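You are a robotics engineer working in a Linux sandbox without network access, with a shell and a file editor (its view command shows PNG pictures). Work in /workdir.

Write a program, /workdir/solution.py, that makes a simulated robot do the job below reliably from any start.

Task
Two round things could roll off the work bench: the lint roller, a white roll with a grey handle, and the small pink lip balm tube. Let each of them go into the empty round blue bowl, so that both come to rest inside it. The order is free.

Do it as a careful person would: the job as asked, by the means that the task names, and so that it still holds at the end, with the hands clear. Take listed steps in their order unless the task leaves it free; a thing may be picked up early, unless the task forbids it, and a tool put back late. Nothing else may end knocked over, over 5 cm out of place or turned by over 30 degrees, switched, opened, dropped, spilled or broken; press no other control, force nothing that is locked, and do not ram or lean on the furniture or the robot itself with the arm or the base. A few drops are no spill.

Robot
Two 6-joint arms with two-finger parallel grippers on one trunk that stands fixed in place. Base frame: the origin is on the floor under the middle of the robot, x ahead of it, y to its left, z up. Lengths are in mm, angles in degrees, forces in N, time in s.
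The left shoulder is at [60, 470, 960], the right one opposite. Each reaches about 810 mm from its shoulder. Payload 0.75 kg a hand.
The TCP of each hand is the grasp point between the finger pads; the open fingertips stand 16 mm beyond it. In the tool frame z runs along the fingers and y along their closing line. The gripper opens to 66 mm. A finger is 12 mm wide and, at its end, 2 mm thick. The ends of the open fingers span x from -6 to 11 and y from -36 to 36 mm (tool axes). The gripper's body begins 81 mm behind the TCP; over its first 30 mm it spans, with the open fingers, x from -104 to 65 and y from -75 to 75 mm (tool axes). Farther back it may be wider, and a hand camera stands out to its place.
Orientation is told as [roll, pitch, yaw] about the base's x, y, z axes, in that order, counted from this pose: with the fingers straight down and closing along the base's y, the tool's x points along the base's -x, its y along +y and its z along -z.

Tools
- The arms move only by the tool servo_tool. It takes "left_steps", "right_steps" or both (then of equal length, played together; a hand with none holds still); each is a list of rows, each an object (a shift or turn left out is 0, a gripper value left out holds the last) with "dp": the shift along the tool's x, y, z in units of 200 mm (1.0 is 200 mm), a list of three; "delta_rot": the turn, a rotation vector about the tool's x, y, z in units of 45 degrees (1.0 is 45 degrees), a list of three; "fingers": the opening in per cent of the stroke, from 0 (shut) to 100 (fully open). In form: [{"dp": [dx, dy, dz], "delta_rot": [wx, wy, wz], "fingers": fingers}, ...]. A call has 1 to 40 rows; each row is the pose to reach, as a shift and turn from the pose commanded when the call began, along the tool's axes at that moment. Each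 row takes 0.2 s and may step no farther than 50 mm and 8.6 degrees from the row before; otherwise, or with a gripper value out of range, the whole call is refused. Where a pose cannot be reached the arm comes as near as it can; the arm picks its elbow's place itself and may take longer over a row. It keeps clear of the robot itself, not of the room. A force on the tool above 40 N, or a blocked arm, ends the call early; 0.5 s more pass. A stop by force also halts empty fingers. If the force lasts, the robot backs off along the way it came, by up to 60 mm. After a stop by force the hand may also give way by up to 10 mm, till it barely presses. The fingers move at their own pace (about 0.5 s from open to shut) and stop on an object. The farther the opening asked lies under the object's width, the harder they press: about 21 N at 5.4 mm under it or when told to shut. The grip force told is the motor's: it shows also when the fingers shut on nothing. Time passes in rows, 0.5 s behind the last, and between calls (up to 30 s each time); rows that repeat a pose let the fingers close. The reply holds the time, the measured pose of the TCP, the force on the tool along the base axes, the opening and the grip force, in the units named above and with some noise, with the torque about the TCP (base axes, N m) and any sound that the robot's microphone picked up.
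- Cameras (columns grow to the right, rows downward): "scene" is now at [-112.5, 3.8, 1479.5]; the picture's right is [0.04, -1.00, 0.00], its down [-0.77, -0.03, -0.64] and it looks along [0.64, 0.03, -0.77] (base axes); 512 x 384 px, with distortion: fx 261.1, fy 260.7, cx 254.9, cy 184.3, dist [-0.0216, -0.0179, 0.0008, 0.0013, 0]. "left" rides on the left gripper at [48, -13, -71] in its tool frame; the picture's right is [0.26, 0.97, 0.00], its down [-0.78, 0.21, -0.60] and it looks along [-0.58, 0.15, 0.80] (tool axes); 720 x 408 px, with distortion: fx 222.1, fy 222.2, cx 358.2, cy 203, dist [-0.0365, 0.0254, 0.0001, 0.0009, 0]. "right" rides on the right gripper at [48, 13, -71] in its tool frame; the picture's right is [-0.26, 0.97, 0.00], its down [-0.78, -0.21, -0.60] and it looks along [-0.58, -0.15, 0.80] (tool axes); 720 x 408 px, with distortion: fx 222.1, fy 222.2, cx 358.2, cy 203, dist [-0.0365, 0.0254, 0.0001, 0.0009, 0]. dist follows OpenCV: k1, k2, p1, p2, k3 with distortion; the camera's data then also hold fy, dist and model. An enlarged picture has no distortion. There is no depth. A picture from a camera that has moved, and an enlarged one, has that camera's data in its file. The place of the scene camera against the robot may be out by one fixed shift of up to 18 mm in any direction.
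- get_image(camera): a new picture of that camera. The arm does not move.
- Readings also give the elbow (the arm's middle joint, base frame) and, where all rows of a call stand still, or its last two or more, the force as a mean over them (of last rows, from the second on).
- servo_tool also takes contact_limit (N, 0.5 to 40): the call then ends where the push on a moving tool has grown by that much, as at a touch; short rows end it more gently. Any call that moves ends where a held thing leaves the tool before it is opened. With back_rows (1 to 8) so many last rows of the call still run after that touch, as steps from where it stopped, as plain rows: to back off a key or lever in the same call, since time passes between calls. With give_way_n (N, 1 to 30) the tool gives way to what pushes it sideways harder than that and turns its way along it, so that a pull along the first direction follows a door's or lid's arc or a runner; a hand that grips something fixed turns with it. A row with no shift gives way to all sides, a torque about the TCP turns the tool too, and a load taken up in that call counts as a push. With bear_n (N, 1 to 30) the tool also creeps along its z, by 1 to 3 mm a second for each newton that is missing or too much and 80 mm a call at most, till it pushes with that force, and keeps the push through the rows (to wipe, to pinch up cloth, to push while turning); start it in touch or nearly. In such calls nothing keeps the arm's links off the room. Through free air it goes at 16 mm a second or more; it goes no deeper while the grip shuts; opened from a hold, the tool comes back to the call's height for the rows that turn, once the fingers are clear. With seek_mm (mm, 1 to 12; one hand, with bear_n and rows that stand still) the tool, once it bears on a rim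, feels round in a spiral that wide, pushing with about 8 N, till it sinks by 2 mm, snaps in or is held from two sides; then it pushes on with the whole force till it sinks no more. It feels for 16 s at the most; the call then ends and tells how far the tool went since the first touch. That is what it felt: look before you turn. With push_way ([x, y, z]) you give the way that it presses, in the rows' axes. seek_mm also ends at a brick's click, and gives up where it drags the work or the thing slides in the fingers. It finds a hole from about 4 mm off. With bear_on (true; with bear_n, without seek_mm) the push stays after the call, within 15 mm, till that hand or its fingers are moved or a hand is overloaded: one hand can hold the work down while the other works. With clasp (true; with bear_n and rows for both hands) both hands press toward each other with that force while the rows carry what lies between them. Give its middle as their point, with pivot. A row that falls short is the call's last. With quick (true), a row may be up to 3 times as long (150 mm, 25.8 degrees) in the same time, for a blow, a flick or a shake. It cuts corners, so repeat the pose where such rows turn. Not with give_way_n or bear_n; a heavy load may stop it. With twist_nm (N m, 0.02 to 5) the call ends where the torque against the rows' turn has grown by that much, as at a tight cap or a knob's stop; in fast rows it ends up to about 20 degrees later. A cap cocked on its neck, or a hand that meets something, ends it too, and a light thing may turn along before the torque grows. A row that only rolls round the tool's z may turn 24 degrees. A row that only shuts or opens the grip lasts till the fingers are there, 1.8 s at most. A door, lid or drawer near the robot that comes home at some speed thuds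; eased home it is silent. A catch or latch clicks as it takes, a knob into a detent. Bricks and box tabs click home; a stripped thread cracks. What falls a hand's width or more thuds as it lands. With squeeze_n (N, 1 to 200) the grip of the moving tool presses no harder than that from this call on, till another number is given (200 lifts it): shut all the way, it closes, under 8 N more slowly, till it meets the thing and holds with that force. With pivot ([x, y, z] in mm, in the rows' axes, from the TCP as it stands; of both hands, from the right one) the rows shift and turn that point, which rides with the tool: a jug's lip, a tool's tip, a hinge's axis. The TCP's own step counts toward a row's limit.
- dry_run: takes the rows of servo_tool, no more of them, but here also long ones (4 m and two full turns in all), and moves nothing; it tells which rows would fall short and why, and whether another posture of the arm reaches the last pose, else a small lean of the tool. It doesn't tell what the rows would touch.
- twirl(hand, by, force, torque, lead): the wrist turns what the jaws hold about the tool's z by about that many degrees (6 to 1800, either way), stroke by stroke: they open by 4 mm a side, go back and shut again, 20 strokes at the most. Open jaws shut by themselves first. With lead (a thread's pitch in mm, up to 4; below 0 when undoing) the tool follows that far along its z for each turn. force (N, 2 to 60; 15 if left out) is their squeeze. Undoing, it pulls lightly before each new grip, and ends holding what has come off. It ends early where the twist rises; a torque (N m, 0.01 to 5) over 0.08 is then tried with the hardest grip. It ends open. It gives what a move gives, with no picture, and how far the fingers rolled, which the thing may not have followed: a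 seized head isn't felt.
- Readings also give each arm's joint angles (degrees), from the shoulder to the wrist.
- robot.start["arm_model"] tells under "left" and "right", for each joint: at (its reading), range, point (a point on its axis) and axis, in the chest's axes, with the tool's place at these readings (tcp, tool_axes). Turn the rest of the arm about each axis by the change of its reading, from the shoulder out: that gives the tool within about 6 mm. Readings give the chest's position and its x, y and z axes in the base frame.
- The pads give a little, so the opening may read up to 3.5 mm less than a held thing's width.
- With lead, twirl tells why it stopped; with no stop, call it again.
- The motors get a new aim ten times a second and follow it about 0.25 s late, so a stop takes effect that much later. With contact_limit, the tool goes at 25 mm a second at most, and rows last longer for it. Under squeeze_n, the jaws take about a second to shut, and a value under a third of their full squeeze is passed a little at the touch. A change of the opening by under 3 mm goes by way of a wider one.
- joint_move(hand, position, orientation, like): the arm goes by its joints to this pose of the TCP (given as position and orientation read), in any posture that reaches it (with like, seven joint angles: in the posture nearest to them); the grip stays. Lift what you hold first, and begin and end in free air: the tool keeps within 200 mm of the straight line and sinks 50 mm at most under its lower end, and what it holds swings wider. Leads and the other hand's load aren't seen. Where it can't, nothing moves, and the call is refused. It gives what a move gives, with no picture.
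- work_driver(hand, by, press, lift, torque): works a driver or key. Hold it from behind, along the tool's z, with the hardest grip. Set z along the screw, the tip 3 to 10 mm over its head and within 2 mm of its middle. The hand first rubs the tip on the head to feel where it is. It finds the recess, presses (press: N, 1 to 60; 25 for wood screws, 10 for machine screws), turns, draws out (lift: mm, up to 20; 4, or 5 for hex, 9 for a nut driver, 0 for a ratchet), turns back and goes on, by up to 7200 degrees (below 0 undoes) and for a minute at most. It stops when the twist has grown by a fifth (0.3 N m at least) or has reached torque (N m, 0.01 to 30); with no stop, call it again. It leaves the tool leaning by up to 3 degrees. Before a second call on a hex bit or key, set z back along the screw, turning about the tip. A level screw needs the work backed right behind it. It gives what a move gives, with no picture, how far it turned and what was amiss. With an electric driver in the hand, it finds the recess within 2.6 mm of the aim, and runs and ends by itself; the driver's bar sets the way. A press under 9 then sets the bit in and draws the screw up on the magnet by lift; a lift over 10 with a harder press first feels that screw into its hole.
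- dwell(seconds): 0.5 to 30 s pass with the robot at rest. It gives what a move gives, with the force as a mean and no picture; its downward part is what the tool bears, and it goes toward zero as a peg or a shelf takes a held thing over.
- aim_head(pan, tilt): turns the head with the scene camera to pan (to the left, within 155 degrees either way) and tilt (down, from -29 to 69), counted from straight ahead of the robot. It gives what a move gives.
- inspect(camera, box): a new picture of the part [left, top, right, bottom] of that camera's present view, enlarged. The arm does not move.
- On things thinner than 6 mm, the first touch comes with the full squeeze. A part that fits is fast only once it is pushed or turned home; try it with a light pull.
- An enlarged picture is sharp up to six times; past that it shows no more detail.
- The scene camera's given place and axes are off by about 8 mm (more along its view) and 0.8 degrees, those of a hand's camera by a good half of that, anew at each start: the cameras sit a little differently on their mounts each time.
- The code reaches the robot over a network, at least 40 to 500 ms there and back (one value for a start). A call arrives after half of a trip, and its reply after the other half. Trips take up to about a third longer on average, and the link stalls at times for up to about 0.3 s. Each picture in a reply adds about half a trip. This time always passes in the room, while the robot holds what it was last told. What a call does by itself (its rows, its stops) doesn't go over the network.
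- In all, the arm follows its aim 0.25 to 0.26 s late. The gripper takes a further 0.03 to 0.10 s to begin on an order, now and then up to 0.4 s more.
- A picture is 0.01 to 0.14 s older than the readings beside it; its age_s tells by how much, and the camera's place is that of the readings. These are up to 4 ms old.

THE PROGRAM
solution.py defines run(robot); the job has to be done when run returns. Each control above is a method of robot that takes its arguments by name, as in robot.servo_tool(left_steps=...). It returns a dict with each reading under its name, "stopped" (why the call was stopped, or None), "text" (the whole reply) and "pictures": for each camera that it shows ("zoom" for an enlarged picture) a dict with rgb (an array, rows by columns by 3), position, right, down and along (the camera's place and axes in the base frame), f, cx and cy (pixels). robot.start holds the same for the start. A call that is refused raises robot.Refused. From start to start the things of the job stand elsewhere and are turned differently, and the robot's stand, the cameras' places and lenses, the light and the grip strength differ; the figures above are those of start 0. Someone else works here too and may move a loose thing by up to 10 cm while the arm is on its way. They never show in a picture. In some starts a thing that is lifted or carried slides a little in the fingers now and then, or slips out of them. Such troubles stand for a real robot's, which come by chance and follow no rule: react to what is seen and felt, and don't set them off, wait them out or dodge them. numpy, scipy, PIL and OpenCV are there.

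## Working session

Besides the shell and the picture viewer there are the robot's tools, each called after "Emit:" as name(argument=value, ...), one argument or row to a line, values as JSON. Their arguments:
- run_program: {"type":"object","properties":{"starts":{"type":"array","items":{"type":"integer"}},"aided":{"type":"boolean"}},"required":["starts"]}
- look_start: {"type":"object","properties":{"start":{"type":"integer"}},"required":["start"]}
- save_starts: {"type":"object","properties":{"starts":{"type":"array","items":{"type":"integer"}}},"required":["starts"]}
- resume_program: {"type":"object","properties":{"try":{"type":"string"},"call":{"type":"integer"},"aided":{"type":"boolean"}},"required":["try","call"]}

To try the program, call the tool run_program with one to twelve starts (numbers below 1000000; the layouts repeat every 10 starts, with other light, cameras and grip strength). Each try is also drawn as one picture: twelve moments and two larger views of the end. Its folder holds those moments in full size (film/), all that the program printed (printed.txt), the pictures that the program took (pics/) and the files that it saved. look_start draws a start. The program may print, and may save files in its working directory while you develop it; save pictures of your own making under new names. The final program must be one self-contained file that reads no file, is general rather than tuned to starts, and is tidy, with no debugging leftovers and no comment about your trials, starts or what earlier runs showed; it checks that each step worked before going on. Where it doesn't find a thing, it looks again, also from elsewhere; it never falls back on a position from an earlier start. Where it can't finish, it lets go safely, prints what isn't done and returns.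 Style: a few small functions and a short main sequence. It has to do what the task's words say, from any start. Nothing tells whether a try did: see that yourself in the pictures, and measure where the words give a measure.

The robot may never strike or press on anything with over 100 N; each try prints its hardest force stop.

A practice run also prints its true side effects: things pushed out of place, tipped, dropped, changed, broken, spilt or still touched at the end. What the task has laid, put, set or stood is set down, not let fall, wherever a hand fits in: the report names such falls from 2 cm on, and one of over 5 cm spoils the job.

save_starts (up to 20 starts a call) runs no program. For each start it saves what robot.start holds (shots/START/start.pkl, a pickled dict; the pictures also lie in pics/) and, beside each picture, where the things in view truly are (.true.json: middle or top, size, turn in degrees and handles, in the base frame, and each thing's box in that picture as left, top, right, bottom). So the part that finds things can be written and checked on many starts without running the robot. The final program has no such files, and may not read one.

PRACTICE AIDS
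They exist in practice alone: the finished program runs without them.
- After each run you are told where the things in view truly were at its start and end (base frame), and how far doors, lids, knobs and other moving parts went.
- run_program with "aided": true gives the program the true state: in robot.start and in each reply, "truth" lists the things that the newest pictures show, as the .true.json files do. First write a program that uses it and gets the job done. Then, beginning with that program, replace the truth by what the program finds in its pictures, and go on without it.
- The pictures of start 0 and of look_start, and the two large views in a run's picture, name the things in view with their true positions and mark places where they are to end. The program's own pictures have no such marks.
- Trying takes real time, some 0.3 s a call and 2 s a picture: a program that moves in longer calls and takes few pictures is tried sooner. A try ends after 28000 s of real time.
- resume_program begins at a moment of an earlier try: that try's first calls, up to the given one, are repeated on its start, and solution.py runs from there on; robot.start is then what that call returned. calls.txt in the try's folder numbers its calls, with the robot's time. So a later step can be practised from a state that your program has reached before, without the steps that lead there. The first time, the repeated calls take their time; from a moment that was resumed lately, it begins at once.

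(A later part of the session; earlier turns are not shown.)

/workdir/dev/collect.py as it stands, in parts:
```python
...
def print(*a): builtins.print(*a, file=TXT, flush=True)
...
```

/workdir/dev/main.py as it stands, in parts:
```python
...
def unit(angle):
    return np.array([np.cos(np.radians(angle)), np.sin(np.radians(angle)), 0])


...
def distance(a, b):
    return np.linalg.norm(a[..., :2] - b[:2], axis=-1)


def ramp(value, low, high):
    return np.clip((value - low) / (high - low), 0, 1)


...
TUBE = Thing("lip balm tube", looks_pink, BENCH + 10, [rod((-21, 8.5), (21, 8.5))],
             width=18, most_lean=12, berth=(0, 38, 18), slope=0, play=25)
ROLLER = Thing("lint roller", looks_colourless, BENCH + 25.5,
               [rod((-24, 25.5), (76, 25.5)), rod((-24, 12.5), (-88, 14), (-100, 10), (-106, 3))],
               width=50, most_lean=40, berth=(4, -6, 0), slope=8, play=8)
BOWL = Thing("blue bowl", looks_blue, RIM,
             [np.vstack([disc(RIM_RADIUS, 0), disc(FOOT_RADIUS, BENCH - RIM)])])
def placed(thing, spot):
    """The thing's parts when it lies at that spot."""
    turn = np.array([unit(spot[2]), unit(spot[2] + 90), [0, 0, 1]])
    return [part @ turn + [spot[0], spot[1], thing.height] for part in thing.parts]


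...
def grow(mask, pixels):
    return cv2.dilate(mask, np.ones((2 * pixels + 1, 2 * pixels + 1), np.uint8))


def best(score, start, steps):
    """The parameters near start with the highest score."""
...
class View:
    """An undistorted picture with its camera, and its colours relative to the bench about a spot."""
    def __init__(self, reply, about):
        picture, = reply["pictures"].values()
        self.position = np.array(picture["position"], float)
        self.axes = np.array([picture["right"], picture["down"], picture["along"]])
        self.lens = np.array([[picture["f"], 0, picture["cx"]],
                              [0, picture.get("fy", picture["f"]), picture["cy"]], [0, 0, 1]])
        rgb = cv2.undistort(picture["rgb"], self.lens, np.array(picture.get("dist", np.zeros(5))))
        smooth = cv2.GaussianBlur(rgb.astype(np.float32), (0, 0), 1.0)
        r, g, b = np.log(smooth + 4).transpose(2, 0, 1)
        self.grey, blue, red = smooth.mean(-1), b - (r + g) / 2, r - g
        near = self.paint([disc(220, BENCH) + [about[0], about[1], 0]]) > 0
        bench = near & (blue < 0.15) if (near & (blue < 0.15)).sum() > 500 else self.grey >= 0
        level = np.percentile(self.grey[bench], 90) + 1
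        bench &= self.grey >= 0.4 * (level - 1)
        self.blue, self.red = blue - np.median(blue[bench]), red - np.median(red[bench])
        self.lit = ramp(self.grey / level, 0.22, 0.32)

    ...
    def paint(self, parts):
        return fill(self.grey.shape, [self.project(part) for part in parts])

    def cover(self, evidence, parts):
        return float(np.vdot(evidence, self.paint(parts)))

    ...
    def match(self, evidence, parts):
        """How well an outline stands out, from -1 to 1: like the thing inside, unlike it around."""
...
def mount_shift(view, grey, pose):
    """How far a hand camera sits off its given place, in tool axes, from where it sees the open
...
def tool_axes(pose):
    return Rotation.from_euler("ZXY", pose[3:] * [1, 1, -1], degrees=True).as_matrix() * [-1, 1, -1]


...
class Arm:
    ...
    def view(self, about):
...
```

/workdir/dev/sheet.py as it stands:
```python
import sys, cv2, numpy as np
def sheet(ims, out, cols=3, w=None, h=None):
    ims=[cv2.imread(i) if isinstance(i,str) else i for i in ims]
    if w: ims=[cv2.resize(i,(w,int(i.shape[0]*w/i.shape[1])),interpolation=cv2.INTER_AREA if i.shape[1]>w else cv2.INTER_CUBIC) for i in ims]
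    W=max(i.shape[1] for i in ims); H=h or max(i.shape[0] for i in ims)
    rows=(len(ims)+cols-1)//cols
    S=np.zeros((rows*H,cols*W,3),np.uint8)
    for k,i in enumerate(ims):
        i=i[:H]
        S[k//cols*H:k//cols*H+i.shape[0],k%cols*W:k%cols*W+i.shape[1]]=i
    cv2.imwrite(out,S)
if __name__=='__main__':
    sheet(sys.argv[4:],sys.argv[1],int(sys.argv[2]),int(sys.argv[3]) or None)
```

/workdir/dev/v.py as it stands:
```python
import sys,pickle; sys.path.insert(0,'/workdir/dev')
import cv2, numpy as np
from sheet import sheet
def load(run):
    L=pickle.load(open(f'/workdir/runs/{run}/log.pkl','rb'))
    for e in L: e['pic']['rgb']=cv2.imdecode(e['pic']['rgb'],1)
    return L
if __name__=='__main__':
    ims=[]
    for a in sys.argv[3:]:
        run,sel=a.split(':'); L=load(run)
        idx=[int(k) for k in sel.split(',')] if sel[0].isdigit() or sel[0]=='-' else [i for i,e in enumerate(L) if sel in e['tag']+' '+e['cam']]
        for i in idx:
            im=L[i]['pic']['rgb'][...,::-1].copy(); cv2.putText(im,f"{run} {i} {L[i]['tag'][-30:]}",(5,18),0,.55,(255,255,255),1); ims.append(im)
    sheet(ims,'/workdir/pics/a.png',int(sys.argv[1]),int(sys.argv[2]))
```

Emit:
run_program(
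  starts=[0,8,1,2,3,4],
  aided=true,
)

```text
start 0: the program ran to its end; ended at 421 s after 328 calls; force stops 0; side effects: none; picture: runs/009_start0/film.png
truly, at the start (base frame, mm): lint roller middle [528.0, -178.0, 786.0], turned -20.0 degrees; blue wash bowl middle [566.0, 113.0, 806.0], turned -135.0 degrees; pink lip balm tube middle [344.0, 51.0, 770.0], turned -135.0 degrees
truly, at the end (base frame, mm): lint roller middle [413.0, -26.0, 786.0], turned -33.0 degrees; blue wash bowl middle [566.0, 113.0, 806.0], turned -135.0 degrees; pink lip balm tube middle [584.0, 152.0, 774.0], turned -127.0 degrees
truly, parts that move: lavender mist bottle button slides from 0 (shut) to 4 (open) mm: -0 at the start, -0 to -0 on the way, -0 at the end; small clear mist bottle button on the bench slides from 0 (shut) to 4 (open) mm: -0 at the start, -0 to -0 on the way, -0 at the end; left bench drawer slides from 0 (shut) to 310 (open) mm: 0 at the start, 0 to 0 on the way, 0 at the end; amber spray bottle trigger on the bench turns from 0 (shut) to 20 (open) degrees: -0 at the start, -0 to -0 on the way, -0 at the end
lint roller: it is no longer where it was
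lint roller: it is no longer where it was
lint roller: it is no longer where it was
lint roller: it is no longer where it was
lint roller: it is no longer where it was
lint roller: it is no longer where it was
lint roller: it is no longer where it was
lint roller: it is no longer where it was
The lip balm tube lies in the bowl.
Not done: the lint roller is not in the bowl.

start 8: the program ran to its end; ended at 372 s after 259 calls; force stops 0; side effects: none; picture: runs/009_start8/film.png
truly, at the start (base frame, mm): lint roller middle [446.0, 54.0, 786.0], turned -45.0 degrees; blue wash bowl middle [615.0, 206.0, 806.0], turned -53.0 degrees; pink lip balm tube middle [344.0, 51.0, 770.0], turned -135.0 degrees
truly, at the end (base frame, mm): lint roller middle [576.0, 213.0, 821.0], turned -26.0 degrees; blue wash bowl middle [601.0, 204.0, 806.0], turned -52.0 degrees; pink lip balm tube middle [615.0, 257.0, 774.0], turned -114.0 degrees
truly, parts that move: lavender mist bottle button slides from 0 (shut) to 4 (open) mm: -0 at the start, -0 to -0 on the way, -0 at the end; small clear mist bottle button on the bench slides from 0 (shut) to 4 (open) mm: -0 at the start, -0 to -0 on the way, -0 at the end; left bench drawer slides from 0 (shut) to 310 (open) mm: 0 at the start, 0 to 0 on the way, 0 at the end; amber spray bottle trigger on the bench turns from 0 (shut) to 20 (open) degrees: -0 at the start, -0 to -0 on the way, -0 at the end; soap pump slides from 0 (shut) to 13 (open) mm: -0 at the start, -0 to -0 on the way, -0 at the end
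lint roller: it is no longer where it was
lint roller: it is not in sight
lint roller: it is not in sight
lint roller: it is not in sight
lint roller: it is not in sight
lint roller: it is not in sight
lint roller: it is not in sight
lint roller: it is not in sight
The lip balm tube lies in the bowl.
Not done: the lint roller is not in the bowl.

start 1: the program crashed; ended at 352 s after 255 calls; force stops 0; side effects: lint roller is still touched; picture: runs/009_start1/film.png
truly, at the start (base frame, mm): lint roller middle [542.0, -255.0, 786.0], turned -44.0 degrees; blue wash bowl middle [528.0, 49.0, 806.0], turned 147.0 degrees; pink lip balm tube middle [344.0, -19.0, 770.0], turned -135.0 degrees
truly, at the end (base frame, mm): lint roller middle [362.0, -111.0, 804.0], turned -44.0 degrees; blue wash bowl middle [521.0, 50.0, 806.0], turned 148.0 degrees; pink lip balm tube middle [545.0, 91.0, 774.0], turned -129.0 degrees; left bench drawer middle [684.0, -192.0, 633.0], slid to 0.0 (shut 0.0, open 310.0); lavender mist bottle middle [757.0, -106.0, 800.0], turned -50.0 degrees; lavender mist pump middle [757.0, -106.0, 808.0], turned -50.0 degrees; lavender mist bottle button middle [757.0, -106.0, 857.0], slid to -0.0 (shut 0.0, open 4.0); clear spray hood middle [757.0, -106.0, 855.0], turned -50.0 degrees
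truly, parts that move: lavender mist bottle button slides from 0 (shut) to 4 (open) mm: -0 at the start, -0 to -0 on the way, -0 at the end; small clear mist bottle button on the bench slides from 0 (shut) to 4 (open) mm: -0 at the start, -0 to -0 on the way, -0 at the end; left bench drawer slides from 0 (shut) to 310 (open) mm: 0 at the start, 0 to 0 on the way, 0 at the end; amber spray bottle trigger on the bench turns from 0 (shut) to 20 (open) degrees: -0 at the start, -0 to -0 on the way, -0 at the end
lint roller: it is no longer where it was
lint roller: it is no longer where it was
lint roller: it is no longer where it was
lint roller: it is no longer where it was
lint roller: it is no longer where it was
lint roller: the bowl is not in sight
lint roller: the bowl is not in sight
lint roller: the bowl is not in sight
lint roller: the bowl is not in sight
Traceback (most recent call last):
  File "solution.py", line 698, in run
    try: _run(_Proxy(robot))
         ~~~~^^^^^^^^^^^^^^^
  File "solution.py", line 640, in run
    place.clear_away()
    ~~~~~~~~~~~~~~~~^^
  File "solution.py", line 514, in clear_away
    self.set_down(arm, self.taken_at)
    ~~~~~~~~~~~~~^^^^^^^^^^^^^^^^^^^^
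  File "solution.py", line 583, in set_down
    self.track_bowl()
    ~~~~~~~~~~~~~~~^^
  File "solution.py", line 508, in track_bowl
    raise Setback("the bowl is not in sight")
<run_path>.Setback: the bowl is not in sight

start 2: the program ran to its end; ended at 500 s after 360 calls; force stops 0; side effects: none; picture: runs/009_start2/film.png
truly, at the start (base frame, mm): lint roller middle [629.0, -192.0, 786.0], turned -48.0 degrees; blue wash bowl middle [601.0, 78.0, 806.0], turned -135.0 degrees; pink lip balm tube middle [380.0, 16.0, 770.0], turned -135.0 degrees
truly, at the end (base frame, mm): lint roller middle [586.0, 82.0, 800.0], turned -35.0 degrees; blue wash bowl middle [594.0, 81.0, 806.0], turned -136.0 degrees; pink lip balm tube middle [380.0, 16.0, 770.0], turned -135.0 degrees
truly, parts that move: lavender mist bottle button slides from 0 (shut) to 4 (open) mm: -0 at the start, -0 to -0 on the way, -0 at the end; small clear mist bottle button on the bench slides from 0 (shut) to 4 (open) mm: -0 at the start, -0 to -0 on the way, -0 at the end; left bench drawer slides from 0 (shut) to 310 (open) mm: 0 at the start, 0 to 0 on the way, 0 at the end; amber spray bottle trigger on the bench turns from 0 (shut) to 20 (open) degrees: -0 at the start, -0 to -0 on the way, -0 at the end
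lip balm tube: it is no longer where it was
lip balm tube: it is no longer where it was
lip balm tube: it is no longer where it was
lip balm tube: it is no longer where it was
lip balm tube: it is no longer where it was
lip balm tube: it is no longer where it was
lip balm tube: it is no longer where it was
lip balm tube: it is no longer where it was
lip balm tube: it is no longer where it was
Not done: the lip balm tube is not in the bowl.
The lint roller lies in the bowl.

start 3: the program ran to its end; ended at 329 s after 257 calls; force stops 0; side effects: none; picture: runs/009_start3/film.png
truly, at the start (base frame, mm): lint roller middle [457.0, -120.0, 786.0], turned -47.0 degrees; blue wash bowl middle [619.0, 113.0, 806.0], turned -135.0 degrees; pink lip balm tube middle [380.0, 16.0, 770.0], turned -135.0 degrees
truly, at the end (base frame, mm): lint roller middle [459.0, -57.0, 786.0], turned -30.0 degrees; blue wash bowl middle [614.0, 112.0, 806.0], turned -134.0 degrees; pink lip balm tube middle [636.0, 154.0, 774.0], turned -122.0 degrees
truly, parts that move: lavender mist bottle button slides from 0 (shut) to 4 (open) mm: -0 at the start, -0 to -0 on the way, -0 at the end; small clear mist bottle button on the bench slides from 0 (shut) to 4 (open) mm: -0 at the start, -0 to -0 on the way, -0 at the end; left bench drawer slides from 0 (shut) to 310 (open) mm: 0 at the start, 0 to 0 on the way, 0 at the end; amber spray bottle trigger on the bench turns from 0 (shut) to 20 (open) degrees: -0 at the start, -0 to -0 on the way, -0 at the end; white mist bottle button on the bench slides from 0 (shut) to 4 (open) mm: -0 at the start, -0 to -0 on the way, -0 at the end
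lint roller: it is no longer where it was
lint roller: it is no longer where it was
lint roller: it is no longer where it was
lint roller: it is no longer where it was
lint roller: it is no longer where it was
lint roller: it is no longer where it was
lint roller: it is no longer where it was
lint roller: it is no longer where it was
The lip balm tube lies in the bowl.
Not done: the lint roller is not in the bowl.

start 4: the program ran to its end; ended at 492 s after 315 calls; force stops 0; side effects: none; picture: runs/009_start4/film.png
truly, at the start (base frame, mm): lint roller middle [447.0, -175.0, 786.0], turned 131.0 degrees; blue wash bowl middle [581.0, 105.0, 806.0], turned -124.0 degrees; pink lip balm tube middle [344.0, -19.0, 770.0], turned -135.0 degrees
truly, at the end (base frame, mm): lint roller middle [540.0, 121.0, 825.0], turned -36.0 degrees; blue wash bowl middle [573.0, 108.0, 806.0], turned -123.0 degrees; pink lip balm tube middle [599.0, 145.0, 774.0], turned -127.0 degrees
truly, parts that move: lavender mist bottle button slides from 0 (shut) to 4 (open) mm: -0 at the start, -0 to -0 on the way, -0 at the end; small clear mist bottle button on the bench slides from 0 (shut) to 4 (open) mm: -0 at the start, -0 to -0 on the way, -0 at the end; left bench drawer slides from 0 (shut) to 310 (open) mm: 0 at the start, 0 to 0 on the way, 0 at the end; amber spray bottle trigger on the bench turns from 0 (shut) to 20 (open) degrees: -0 at the start, -0 to -0 on the way, -0 at the end; soap pump slides from 0 (shut) to 13 (open) mm: -0 at the start, -0 to -0 on the way, -0 at the end
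lint roller: it is not in sight
lint roller: it is not in sight
lint roller: it is not in sight
lint roller: it is not in sight
lint roller: it is not in sight
lint roller: it is not in sight
lint roller: it is not in sight
The lip balm tube lies in the bowl.
Not done: the lint roller is not in the bowl.
```

```bash
cd /workdir; for s in 0 1 2 3 8; do echo "== $s"; grep -B3 "SETBACK it is no longer" runs/009_start$s/trace.txt | grep -v "mount_shift\|SETBACK\|^--\|nudge" | sed 's/  */ /g; s/_pk2.//; s/.blue.*//' | cut -c1-150 | head -6; done; grep "PICK" runs/009_start{0,3}/trace.txt | cut -c1-220| head -12
```

```text
== 0
162 PIC 27 left pick/view {'lint': (414, -24, 786, -33.0, 0), 
 > locate ('lint roller', None, [0.62]) 0.1s
187 PIC 34 left pick/view {'lint': (414, -25, 786, -33.0, 0), 
 > locate ('lint roller', None, [0.64]) 0.1s
212 PIC 41 left pick/view {'lint': (414, -25, 786, -33.0, 0), 
 > locate ('lint roller', None, [0.63]) 0.1s
== 1
70 PIC 17 right pick/view {'lint': (582, -188, 786, -43.0, 20), 
 > locate ('lint roller', None, []) 0.1s
144 PIC 32 left pick/view {'lint': (360, -117, 786, -43.0, 18), 
 > locate ('lint roller', None, [0.29]) 0.2s
168 PIC 39 left pick/view {'lint': (360, -117, 786, -43.0, 18), 
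 > locate ('lint roller', None, [0.34]) 0.1s
== 2
27 l 36.4 pick/feel_down [381.1 22.7 776.4 -46.8 0.5 23.7] lag [ -1.7 2.2 -10.8 -0.2 0.2 -1.1] F [-0.5, 0.6, -5.8] gap 42.1 
28 PIC 6 left pick/view {'lint': (629, -192, 786, -48.0, 0), 
 > locate ('lip balm tube', None, [0.21]) 0.1s
55 l 74.5 pick/feel_down [379.5 23.1 776.5 -46.2 0.1 22.5] lag [ -1.7 2.7 -11.2 -0.1 0.2 -1.1] F [3.5, -6.1, -7.0] gap 42.1 
56 PIC 13 left pick/view {'lint': (629, -192, 786, -48.0, 0), 
 > locate ('lip balm tube', None, [0.27]) 0.1s
== 3
111 PIC 26 left pick/view {'lint': (460, -57, 786, -30.0, 0), 
 > locate ('lint roller', None, [0.67]) 0.1s
136 PIC 33 left pick/view {'lint': (460, -57, 786, -30.0, 0), 
 > locate ('lint roller', None, [0.67]) 0.1s
151 PIC 39 left pick/view {'lint': (459, -57, 786, -30.0, 0), 
 > locate ('lint roller', None, [0.68]) 0.1s
== 8
83 PIC 19 left pick/view {'lint': (446, 54, 786, -45.0, 0), 
 > locate ('lint roller', None, [0.52]) 0.1s
runs/009_start0/trace.txt:PICK lip balm tube [348.1  47.7 136.7] Grip(cost=np.float64(0.4326882223141428), hand='left', pose=array([347.3,  48.4, 772.8, -43.3,   0. ,  20. ]), turn=180) bowl [564.1 119.    0. ] shift [ 1
runs/009_start0/trace.txt:PICK lint roller [ 543.8 -180.2  340. ] Grip(cost=np.float64(0.20007063102912184), hand='right', pose=array([ 543.3, -180. ,  788.5,  -20. ,    0. ,   10. ]), turn=0) bowl [563.9 119.3   0. ] sh
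runs/009_start0/trace.txt:PICK lint roller [426.1 -27.6 327.4] Grip(cost=np.float64(2.326085094182961), hand='left', pose=array([424.6, -27.3, 788.1, -32.6,  10. ,  28. ]), turn=0) bowl [564.3 120.    0. ] shift [ 1.8 -5
runs/009_start0/trace.txt:PICK lint roller [426.  -28.3 327.5] Grip(cost=np.float64(2.325461883487119), hand='left', pose=array([424.5, -27.9, 788.1, -32.5,  10. ,  28. ]), turn=0) bowl [564.4 119.7   0. ] shift [ 2.1 -5
runs/009_start0/trace.txt:PICK lint roller [425.6 -28.5 327.6] Grip(cost=np.float64(2.3244391947644556), hand='left', pose=array([424.1, -28.1, 788.1, -32.4,  10. ,  28. ]), turn=0) bowl [563.8 119.1   0. ] shift [ 1.3 -
runs/009_start0/trace.txt:PICK lint roller [425.4 -29.  327.5] Grip(cost=np.float64(2.324864247961261), hand='left', pose=array([424. , -28.6, 788.1, -32.5,  10. ,  28. ]), turn=0) bowl [563.6 119.1   0. ] shift [ 1.1 -6
runs/009_start0/trace.txt:PICK lint roller [425.9 -28.9 327.7] Grip(cost=np.float64(2.322552372079186), hand='left', pose=array([424.4, -28.6, 788.1, -32.3,  10. ,  28. ]), turn=0) bowl [563.8 119.2   0. ] shift [ 1.6 -6
runs/009_start0/trace.txt:PICK lint roller [425.6 -28.7 327.4] Grip(cost=np.float64(2.326083692219193), hand='left', pose=array([424.1, -28.4, 788.1, -32.6,  10. ,  28. ]), turn=0) bowl [564.2 119.3   0. ] shift [ 1.8 -6
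runs/009_start0/trace.txt:PICK lint roller [424.1 -28.7 328. ] Grip(cost=np.float64(2.3204129295919427), hand='left', pose=array([422.6, -28.4, 788.1, -32. ,  10. ,  28. ]), turn=0) bowl [563.6 119.    0. ] shift [ 1.1 -
runs/009_start0/trace.txt:PICK lint roller [425.8 -28.9 327.4] Grip(cost=np.float64(2.3261582485948957), hand='left', pose=array([424.4, -28.6, 788.1, -32.6,  10. ,  28. ]), turn=0) bowl [564.3 119.7   0. ] shift [ 1.9 -
runs/009_start3/trace.txt:PICK lip balm tube [370.6   8.2 136.9] Grip(cost=np.float64(0.43099747055279236), hand='left', pose=array([369.8,   9. , 772.8, -43.1,   0. ,  23. ]), turn=180) bowl [617.  117.5   0. ] shift [-
runs/009_start3/trace.txt:PICK lint roller [ 458.2 -138.1  314.4] Grip(cost=np.float64(0.45604284182234384), hand='right', pose=array([ 457.9, -137.8,  788.5,  -45.6,    0. ,   10. ]), turn=0) bowl [610.4 115.6   0. ] sh
```

```bash
cd /workdir; cat > dev/ev.py <<'E'
import sys; sys.path.insert(0,'/workdir/dev')
from v import *
from main import *
NM={'lint roller':ROLLER,'pink lip balm tube':TUBE,'blue wash bowl':BOWL}
def true_spot(t):
    c=np.array(t['centre'])
    if 'roller' in t['name']: return np.r_[(c+15*unit(t['yaw']))[:2],t['yaw']]
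    if 'tube' in t['name']: return np.r_[(c+11*unit(t['yaw']+90))[:2],t['yaw']+90]
    return np.r_[c[:2],0]
def mk(e,about): return View({'pictures':{'z':e['pic']}},about)
def draw(e,v,partss=(),ev=None):
    p=e['pic']; im=cv2.undistort(p['rgb'],v.lens,np.array(p.get('dist',np.zeros(5))))[...,::-1].copy()
    if ev is not None: im=(im*.6+np.dstack([np.clip(-ev,0,1),np.clip(ev,0,1),0*ev])*100).astype(np.uint8)
    for parts in partss: cv2.drawContours(im,cv2.findContours(v.paint(parts),cv2.RETR_LIST,cv2.CHAIN_APPROX_NONE)[0],-1,(0,0,255),1)
    return im
if __name__=='__main__':
    ims=[]
    for a in sys.argv[1:]:
        run,sel,k=a.split(':'); L=load(run); nm=[n for n in NM if n[0]==k][0]
        for i in map(int,sel.split(',')):
            e=L[i]; ts=true_spot(e['truth'][nm]); v=mk(e,ts if e['cam']!='scene' else (550,0))
            ims+=[draw(e,v),draw(e,v,[placed(NM[nm],ts)],NM[nm].colour(v))]
    sheet(ims,'/workdir/pics/a.png',4,480,290 if e['cam']!='scene' else None)
E
python3 dev/ev.py 009_start0:26,27:l 009_start1:31,32:l 009_start2:5,6:p 009_start3:26:l 009_start8:19:l
```

```text
(no output)
```

View /workdir/pics/a.png

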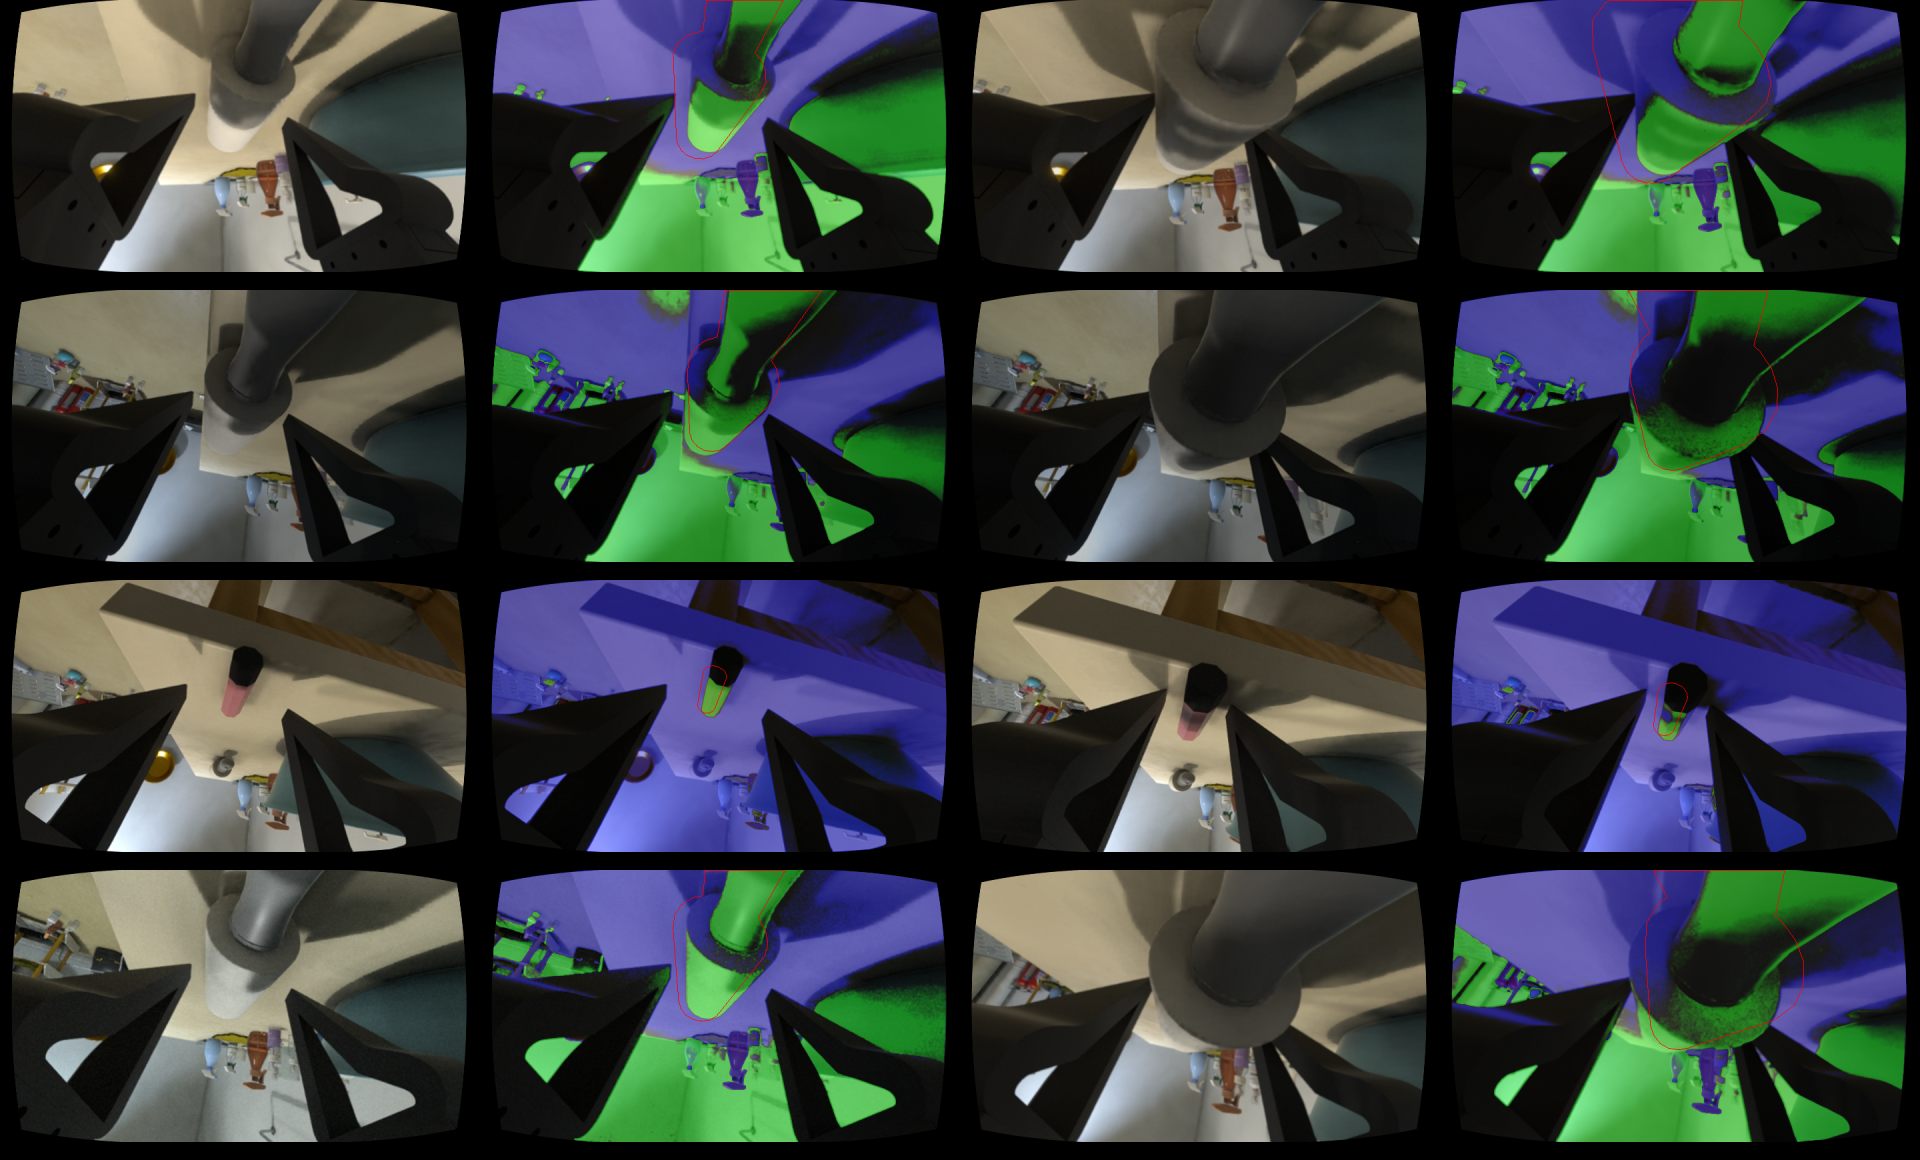

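```bash
cd /workdir; cat > dev/t8.py <<'E'
import sys,glob; sys.path.insert(0,'/workdir/dev')
from ev import *
import main
np.set_printoptions(suppress=True, precision=0, linewidth=200)
def ev2(view,thing):
    e=thing.colour(view)
    near=view.lit==1
    return np.where(e<0,e*ramp(view.grey/view.level,.35,.75),e)
ims=[]
for run in sorted(glob.glob('/workdir/runs/009_*')):
    run=run.split('/')[-1]; L=load(run); br={'left':0,'right':0}; mt={}; seen=set(); out=''; prev=None; k=0
    for i,e in enumerate(L):
        h=e['cam']
        if h=='scene': continue
        pose=e['poses'][h]
        pick='pick' in e['tag']
        if not pick and h in mt: prev=None; continue
        nm=min(('lint roller','pink lip balm tube'),key=lambda n: distance(true_spot(e['truth'][n]),pose+np.r_[tool_axes(pose)[:,2]*(pose[2]-780),0,0,0]) if n in e['truth'] else 1e9)
        th=NM[nm]; ts=true_spot(e['truth'][nm]); v=mk(e,ts)
        if e['gaps'][h]>65 and not (h in mt and pose[2]<880): br[h]=np.maximum(br[h],v.grey); mt[h]=mount_shift(v,br[h],pose)
        v.position+=tool_axes(pose)@mt[h]
        if not pick: continue
        if pose[2]>880:
            key=(h,nm,int(ts[0]/20)); skip=key in seen; seen.add(key); prev=(ts,ts)
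            if not skip: print(out); out=f'{run[4:]} {h[0]} {nm[0]} t{pose[5]:.0f} '
        if skip: continue
        res=[]
        for j,E in enumerate((th.colour(v),ev2(v,th))):
            if th is ROLLER: E=np.where((grow(v.paint(placed(BOWL,true_spot(L[i-1]['truth']['blue wash bowl']) if 'blue wash bowl' in L[i-1]['truth'] else true_spot(L[0]['truth']['blue wash bowl']))),3)>0)&(E>0),0,E)
            s=best(lambda s:v.cover(E,placed(th,s)),prev[j],[8,8,8]); m=v.match(E,placed(th,s)); res.append(s)
            d=s-ts; d[:2]=d[:2]@unit(ts[2])[:2],d[:2]@unit(ts[2]+90)[:2]
            if j or len(sys.argv)>1: out+=f'{d[0]:.0f},{d[1]:.1f},{d[2]:.0f} m{m:.2f}'+(' | ' if j else ' / ')
        prev=res
        if th is ROLLER and h=='left' and 800<pose[2]<870: ims.append(draw(e,v,[placed(th,s)],E)[:290,120:600])
    print(out)
sheet(ims[:12],'/workdir/pics/a.png',4,440)
E
sed -i 's/        level = np.percentile(self.grey\[bench\], 90) + 1/        self.level = level = np.percentile(self.grey[bench], 90) + 1/' dev/main.py; python3 dev/t8.py both | grep .
```

```text
start0 l p t20 -9,3.9,1 m0.82 / -10,3.9,1 m0.87 | -7,6.4,1 m0.87 / -7,6.4,1 m0.87 | -7,7.5,1 m0.78 / -7,7.5,1 m0.83 | -7,8.0,-0 m0.55 / -6,8.1,-0 m0.72 | 
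start0 r l t10 8,-7.7,1 m0.88 / 7,-7.9,1 m0.89 | 6,-4.3,1 m0.86 / 3,-4.4,1 m0.88 | 5,-2.0,1 m0.85 / 3,-2.0,1 m0.87 | 10,-0.5,0 m0.77 / 4,-0.1,1 m0.85 | 
start0 l l t28 3,6.8,1 m0.68 / -2,6.3,0 m0.73 | 10,8.4,1 m0.62 / -2,7.7,1 m0.73 | 15,9.4,3 m0.47 / 1,7.9,2 m0.67 | 57,10.6,1 m0.63 / 6,9.9,1 m0.60 | 
start1 l p t28 4,-2.8,-2 m0.85 / 3,-2.7,-2 m0.88 | 0,-3.1,-3 m0.84 / 0,-3.0,-3 m0.88 | -1,-3.8,-2 m0.80 / -1,-3.7,-3 m0.85 | -3,-3.9,-3 m0.60 / -3,-3.8,-3 m0.72 | 
start1 r l t10 -1,0.5,-0 m0.87 / -1,0.3,0 m0.89 | 3,0.5,2 m0.87 / -5,0.3,1 m0.88 | 
start1 r l t10 -2,1.5,0 m0.87 / -3,1.4,1 m0.89 | -1,1.0,0 m0.85 / -1,0.8,1 m0.88 | 2,0.9,-0 m0.83 / -3,1.1,-0 m0.87 | 11,-0.2,-2 m0.67 / 1,0.4,-1 m0.55 | 
start1 l l t33 3,-2.4,-3 m0.77 / 1,-2.3,-2 m0.88 | 12,-3.6,-3 m0.83 / 5,-3.3,-3 m0.88 | 17,-3.5,-3 m0.72 / 8,-3.7,-3 m0.68 | 23,-0.1,-1 m0.26 / -2,-5.3,-19 m0.48 | 
start2 l p t25 -11,7.2,-1 m0.75 / -11,7.2,-1 m0.85 | -11,5.4,-1 m0.66 / -12,5.3,-1 m0.85 | -12,4.7,-1 m0.78 / -12,4.6,-1 m0.80 | -16,4.3,-2 m0.20 / -17,4.5,-2 m0.42 | 
start2 r l t10 -1,5.1,4 m0.86 / -2,4.8,4 m0.89 | 2,2.5,4 m0.86 / 0,2.2,4 m0.89 | 2,1.8,4 m0.83 / 1,1.3,4 m0.89 | 9,1.0,3 m0.80 / 3,0.5,4 m0.88 | 
start2 l l t33 -7,10.2,1 m0.71 / -8,9.4,0 m0.81 | 6,8.7,1 m0.73 / -0,8.5,1 m0.81 | 13,7.9,-0 m0.75 / 5,7.6,-0 m0.82 | 21,11.8,3 m0.50 / -3,3.0,-15 m0.47 | 
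start3 l p t23 -8,1.5,-0 m0.79 / -9,1.5,-0 m0.86 | -8,3.7,-0 m0.83 / -8,3.7,0 m0.87 | -8,4.6,0 m0.74 / -9,4.5,-1 m0.80 | -9,5.0,-3 m0.58 / -9,5.0,-1 m0.68 | 
start3 r l t10 -15,-4.5,-0 m0.81 / -16,-4.1,-0 m0.86 | -11,-4.1,-1 m0.75 / -15,-3.8,-1 m0.81 | -1,-3.8,-3 m0.74 / -4,-3.8,-2 m0.77 | 4,-4.3,-4 m0.75 / 3,-4.4,-4 m0.57 | 
start3 l l t33 3,4.4,0 m0.69 / -8,4.4,0 m0.76 | 12,6.7,1 m0.67 / 1,6.2,0 m0.75 | 35,6.3,0 m0.68 / 12,6.1,1 m0.75 | 
start4 l p t20 -12,2.1,2 m0.80 / -13,2.1,2 m0.87 | -9,6.7,2 m0.87 / -9,6.7,2 m0.87 | -8,8.0,3 m0.82 / -8,8.1,2 m0.85 | -7,8.8,2 m0.67 / -7,9.1,2 m0.75 | 
start4 r l t10 4,-4.1,3 m0.90 / 3,-4.4,4 m0.89 | 5,-3.4,3 m0.90 / 6,-3.5,3 m0.90 | 6,-2.7,3 m0.89 / 6,-2.9,3 m0.90 | 8,-1.8,3 m0.87 / 8,-2.3,3 m0.89 | 
start4 l l t32 3,4.8,2 m0.66 / -12,4.4,2 m0.78 | 10,8.2,2 m0.66 / -6,7.2,2 m0.78 | 42,9.3,1 m0.69 / -2,8.0,3 m0.76 | 51,14.0,3 m0.64 / 1,9.1,-1 m0.61 | 
start8 l p t20 -2,7.1,-2 m0.82 / -2,7.1,-2 m0.87 | -2,1.4,-2 m0.77 / -4,1.3,-3 m0.88 | -3,-1.3,-3 m0.79 / -4,-1.3,-3 m0.86 | -7,-2.7,-5 m0.57 / -6,-2.6,-4 m0.74 | 
start8 l l t33 4,-1.2,-2 m0.69 / -3,-0.8,-2 m0.78 | 11,-6.0,-3 m0.70 / 3,-5.3,-3 m0.78 | 18,-6.0,-3 m0.69 / 7,-5.8,-3 m0.78 | 7,-0.5,-9 m0.57 / 1,-9.1,-22 m0.40 | 
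```

View /workdir/pics/a.png

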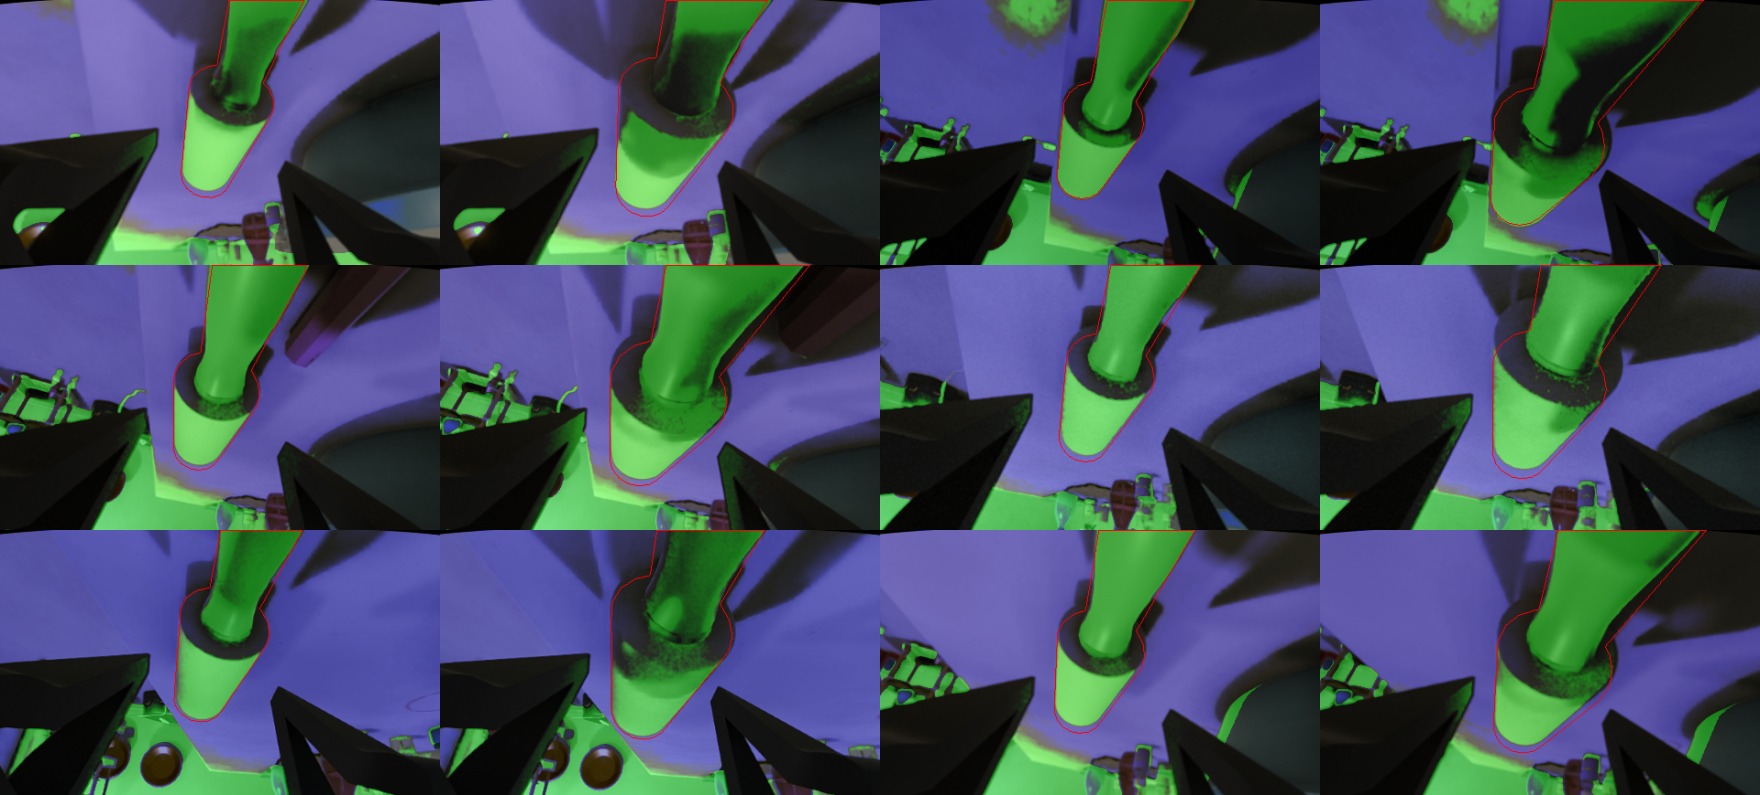

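```bash
cd /workdir; for s in 8 4 2; do grep -A8 "lay_in_bowl/let_go" runs/009_start$s/trace.txt >/dev/null; grep "PIC.*bowl_holds/view" runs/009_start$s/trace.txt | awk '{printf "%s ", $3}'; echo; done; grep "PIC\|PICK" runs/009_start1/trace.txt | tail -32 | head -12 | cut -c1-200;  grep -A3 "bowl is not in sight" runs/009_start1/trace.txt | head -5 | cut -c1-200; grep relay_pose runs/009_*/trace.txt; grep -v "mount_shift" runs/009_start4/trace.txt | sed 's/  */ /g; s/_pk2.//' | cut -c1-170 | awk '/lay_in_bowl.carry/{n++} n>=4' | head -32
```

```text
1 11 14 21 31 40 49 58 67 76 85 94 
1 11 14 22 32 41 50 59 68 77 86 95 
1 8 15 22 29 36 43 50 57 64 67 75 85 
175 PIC 42 scene bowl_holds/track_bowl/head_views {'lint': (360, -117, 786, -43.0, 18), 'blue': (521, 50, 806, 148.0, 0), 'pink': (545, 91, 774, -129.0, 90)}
PICK lint roller [ 360.6 -130.9  317.2] Grip(cost=np.float64(0.8284024409826589), hand='left', pose=array([ 359.4, -129.8,  788. ,  -42.8,    0. ,   32. ]), turn=0) bowl [515.9  49.1   0. ] shift [-11
179 PIC 43 left _pk2/pick/view {'lint': (360, -117, 786, -43.0, 18), 'blue': (521, 50, 806, 148.0, 0), 'pink': (545, 91, 774, -129.0, 90)}
182 PIC 44 left _pk2/pick/view {'lint': (360, -117, 786, -43.0, 18), 'blue': (521, 50, 806, 148.0, 0), 'pink': (545, 91, 774, -129.0, 90)}
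184 PIC 45 left _pk2/pick/view {'lint': (360, -117, 786, -43.0, 18), 'blue': (521, 50, 806, 148.0, 0), 'pink': (545, 91, 774, -129.0, 90)}
193 PIC 46 left _pk2/pick/view {'lint': (360, -117, 786, -43.0, 18), 'blue': (521, 50, 806, 148.0, 0), 'pink': (545, 91, 774, -129.0, 90)}
197 PIC 47 scene clear_away/track_bowl/head_views {'lint': (360, -117, 786, -43.0, 18), 'blue': (521, 50, 806, 148.0, 0), 'pink': (545, 91, 774, -129.0, 90)}
199 PIC 48 left bowl_holds/view {'lint': (360, -117, 786, -43.0, 18), 'blue': (521, 50, 806, 148.0, 0), 'pink': (545, 91, 774, -129.0, 90)}
200 PIC 49 scene bowl_holds/track_bowl/head_views {'lint': (360, -117, 786, -43.0, 18), 'blue': (521, 50, 806, 148.0, 0), 'pink': (545, 91, 774, -129.0, 90)}
PICK lint roller [ 360.3 -131.   317.2] Grip(cost=np.float64(0.8275410907707692), hand='left', pose=array([ 359.2, -129.9,  788. ,  -42.8,    0. ,   32. ]), turn=0) bowl [515.8  49.1   0. ] shift [-11
204 PIC 50 left _pk2/pick/view {'lint': (360, -117, 786, -43.0, 18), 'blue': (521, 50, 806, 148.0, 0), 'pink': (545, 91, 774, -129.0, 90)}
207 PIC 51 left _pk2/pick/view {'lint': (360, -117, 786, -43.0, 18), 'blue': (521, 50, 806, 148.0, 0), 'pink': (545, 91, 774, -129.0, 90)}
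SETBACK the bowl is not in sight
248 PIC 63 scene clear_away/set_down/track_bowl/head_views {'lint': (361, -110, 802, -44.0, 17), 'blue': (521, 50, 806, 148.0, 0), 'pink': (545, 91, 774, -129.0, 90)}
   > locate ('blue bowl', None, [0.07, 0.07, 0.0]) 0.1s
249 PIC 64 scene clear_away/set_down/track_bowl/head_views {'lint': (361, -110, 803, -44.0, 17), 'blue': (521, 50, 806, 148.0, 0), 'pink': (545, 91, 774, -129.0, 90)}
--
runs/009_start0/trace.txt:   > relay_pose [436.8 -37.6 788.4 -33.4   8.   10. ] 3.3s
runs/009_start1/trace.txt:   > relay_pose [ 374.6 -124.7  788.5  -42.1    0.    10. ] 2.9s
runs/009_start1/trace.txt:   > relay_pose [ 374.6 -124.7  788.5  -42.1    0.    10. ] 2.5s
runs/009_start2/trace.txt:   > relay_pose [412.1 -62.2 788.5 -36.5   0.   10. ] 1.7s
runs/009_start3/trace.txt:   > relay_pose [474.6 -62.2 788.5 -32.1   0.   10. ] 1.1s
runs/009_start4/trace.txt:   > relay_pose [ 437.8 -100.4  788.5  123.5    0.    10. ] 3.5s
171 l 236.3 lay_in_bowl/carry [567.4 107.1 919.4 -35.1 -0.5 17.9] lag [ -3.8 0.8 -19.1 -0.2 -0.5 -2.1] F [-5.0, 3.4, -7.1] gap 50.5 
172 l 237.7 lay_in_bowl/come_down/nudge [572.7 105.8 894.4 -34.7 0.1 19.9] lag [ -2.2 0.4 -23.2 0.1 -0.4 -2.2] F [27.7, -18.7, -0.1] gap 50.5 
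173 PIC 29 scene lay_in_bowl/track_bowl/head_views {'lint': (541, 123, 898, -36.0, 22), 'blue': (576, 105, 806, -123.0, 0), 'pink': (602, 143, 774, -127.0, 90)}
 > locate ('blue bowl', array([573. , 113.1, 0.2]), [0.8, 0.8, 0.8]) 0.1s
174 l 239.8 lay_in_bowl/come_down/nudge [574.3 103.9 859.3 -34.8 0. 22.4] lag [ 0.9 -2. 3.8 0.1 -0.4 0.2] F [6.1, -4.0, 4.8] gap 50.5 
175 l 241.1 lay_in_bowl/come_down/nudge [569.8 105.6 837. -35.3 -0.1 20.1] lag [-0.4 -2.7 5.3 -0.3 -0.5 0.3] F [0.1, -0.7, 4.3] gap 50.5 
176 PIC 30 scene lay_in_bowl/track_bowl/head_views {'lint': (538, 123, 844, -37.0, 24), 'blue': (576, 105, 806, -123.0, 0), 'pink': (602, 143, 774, -127.0, 90)}
 > locate ('blue bowl', array([574.4, 112.1, -2.9]), [0.83, 0.83, 0.83]) 0.1s
177 l 242.7 lay_in_bowl/feel_down/nudge [569.6 106.3 832.2 -35.3 -0.1 19.9] lag [-0.8 -2. 4.5 -0.3 -0.5 0.1] F [-5.1, 3.2, 3.1] gap 50.5 
178 l 243.8 lay_in_bowl/feel_down/nudge [569.7 106.4 827.5 -35.3 -0.1 19.7] lag [-1.1 -1.3 3.8 -0.4 -0.5 -0.3] F [-9.8, 7.2, 3.3] gap 50.5 
179 l 244.9 lay_in_bowl/feel_down/nudge [572. 105.3 825.7 -34.9 -0.1 20.7] lag [ 0.7 -1.8 6. -0.2 -0.5 0.4] F [7.9, -4.4, 5.2] gap 50.5 
180 l 246.1 lay_in_bowl/feel_down/nudge [570.6 107. 818.9 -34.9 0.1 19.9] lag [ 1. -0.7 3.2 0.2 -0.4 0.2] F [-10.0, 6.4, 2.5] gap 50.5 
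181 l 247.1 lay_in_bowl/feel_down/nudge [570.2 105.8 815. -35.2 0. 20.2] lag [ 0.8 -0.8 3.3 0.1 -0.3 0.3] F [8.7, -6.2, 3.5] gap 50.5 
182 l 248.2 lay_in_bowl/feel_down/nudge [568.7 107. 810.3 -35.2 0. 19.6] lag [-1.1 0.3 2.6 -0. -0.3 -0.1] F [-14.7, 12.3, 3.6] gap 50.5 
183 l 249.4 lay_in_bowl/feel_down/nudge [570.9 105.3 809.9 -35.2 -0.1 20. ] lag [-0.9 -0.5 6.2 -0.2 -0.3 -0.1] F [-20.1, 15.1, 5.6] gap 50.5 
184 l 250.5 lay_in_bowl/feel_down/nudge [573.5 103.3 809.4 -34.9 -0.3 21.1] lag [ 1.9 -3.2 9.7 -0.1 -0.6 0.9] F [2.0, -0.1, 7.1] gap 50.5 
185 l 251.6 lay_in_bowl/feel_down [569.7 105.9 809.7 -34.9 -0.2 19.4] lag [ -1.9 -0.6 -10.7 -0.1 -0.5 -0.8] F [-9.8, 6.3, -2.9] gap 50.5 
186 l 253.1 lay_in_bowl/let_go/fingers [569.3 106.7 811.5 -34.9 -0.2 19.1] lag [-2.3 0.2 -8.9 -0.1 -0.5 -1.1] F [-12.4, 8.5, -2.3] gap 56.5 
187 l 254.4 lay_in_bowl/let_go/fingers [569.6 106.5 812. -34.8 -0.3 19.1] lag [-2. -0. -8.4 0. -0.6 -1.1] F [-9.9, 6.5, -1.9] gap 65.5 
188 l 256.1 clear_away/park/travel/lift [566.6 109.2 851.4 -34.8 -0.2 17.5] lag [ -4.8 2.9 -25.6 0. -0.5 -2.7] F [0.3, 0.2, -8.0] gap 65.5 
189 l 257.6 clear_away/park/travel [569.4 108. 941.5 -34.6 -0.2 18. ] lag [ -2. 1.7 -21.5 0.2 -0.5 -2.2] F [-7.8, 5.5, -8.3] gap 65.5 
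190 l 261.1 clear_away/park/travel [ 262.2 379.2 1059.1 -30. -0.6 0.4] lag [ 2.2 -0.8 -0.9 -0. -0.6 0.4] F [9.1, -6.5, 6.0] gap 65.5 
191 PIC 31 scene clear_away/track_bowl/head_views {'lint': (540, 121, 825, -36.0, 30), 'blue': (573, 108, 806, -123.0, 0), 'pink': (599, 145, 774, -127.0, 90)}
 > locate ('blue bowl', array([569.6, 115.8, 14. ]), [0.86, 0.86, 0.86]) 0.1s
192 l 264.7 bowl_holds/travel [475.3 176.2 963.7 -34.6 -0.5 19.7] lag [-3.8 4.8 0.7 0.2 -0.5 -0.3] F [-13.8, 9.5, -3.4] gap 65.5 
193 PIC 32 left bowl_holds/view {'lint': (540, 121, 825, -36.0, 30), 'blue': (573, 108, 806, -123.0, 0), 'pink': (599, 145, 774, -127.0, 90)}
194 PIC 33 scene bowl_holds/track_bowl/head_views {'lint': (540, 121, 825, -36.0, 30), 'blue': (573, 108, 806, -123.0, 0), 'pink': (599, 145, 774, -127.0, 90)}
 > locate ('blue bowl', array([569.1, 115.5, -22.8]), [0.84, 0.84, 0.84]) 0.1s
 > fit_bowl (array([571. , 116.2, 0. ]), [0.83]) 0.1s
 > locate ('lint roller', None, [0.36, 0.37, 0.4]) 0.4s
 > locate ('lint roller', None, [-0.47, -0.46, -0.26]) 0.4s
195 l 269.6 find/searching_views/park/travel [ 261.9 379.8 1060.1 -29.9 -0.7 0.2] lag [ 1.9 -0.2 0.1 0.1 -0.7 0.2] F [9.8, -5.5, 4.8] gap 65.5 
```

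```bash
cd /workdir; python3 dev/v.py 4 480 009_start4:29,30,31,32 009_start2:82,83,84,85 009_start1:28,62,63,64; cp pics/a.png pics/b.png; python3 dev/ev.py 009_start4:32:l 009_start2:85:l 009_start8:31:l 009_start1:62:b
```

```text
(no output)
```

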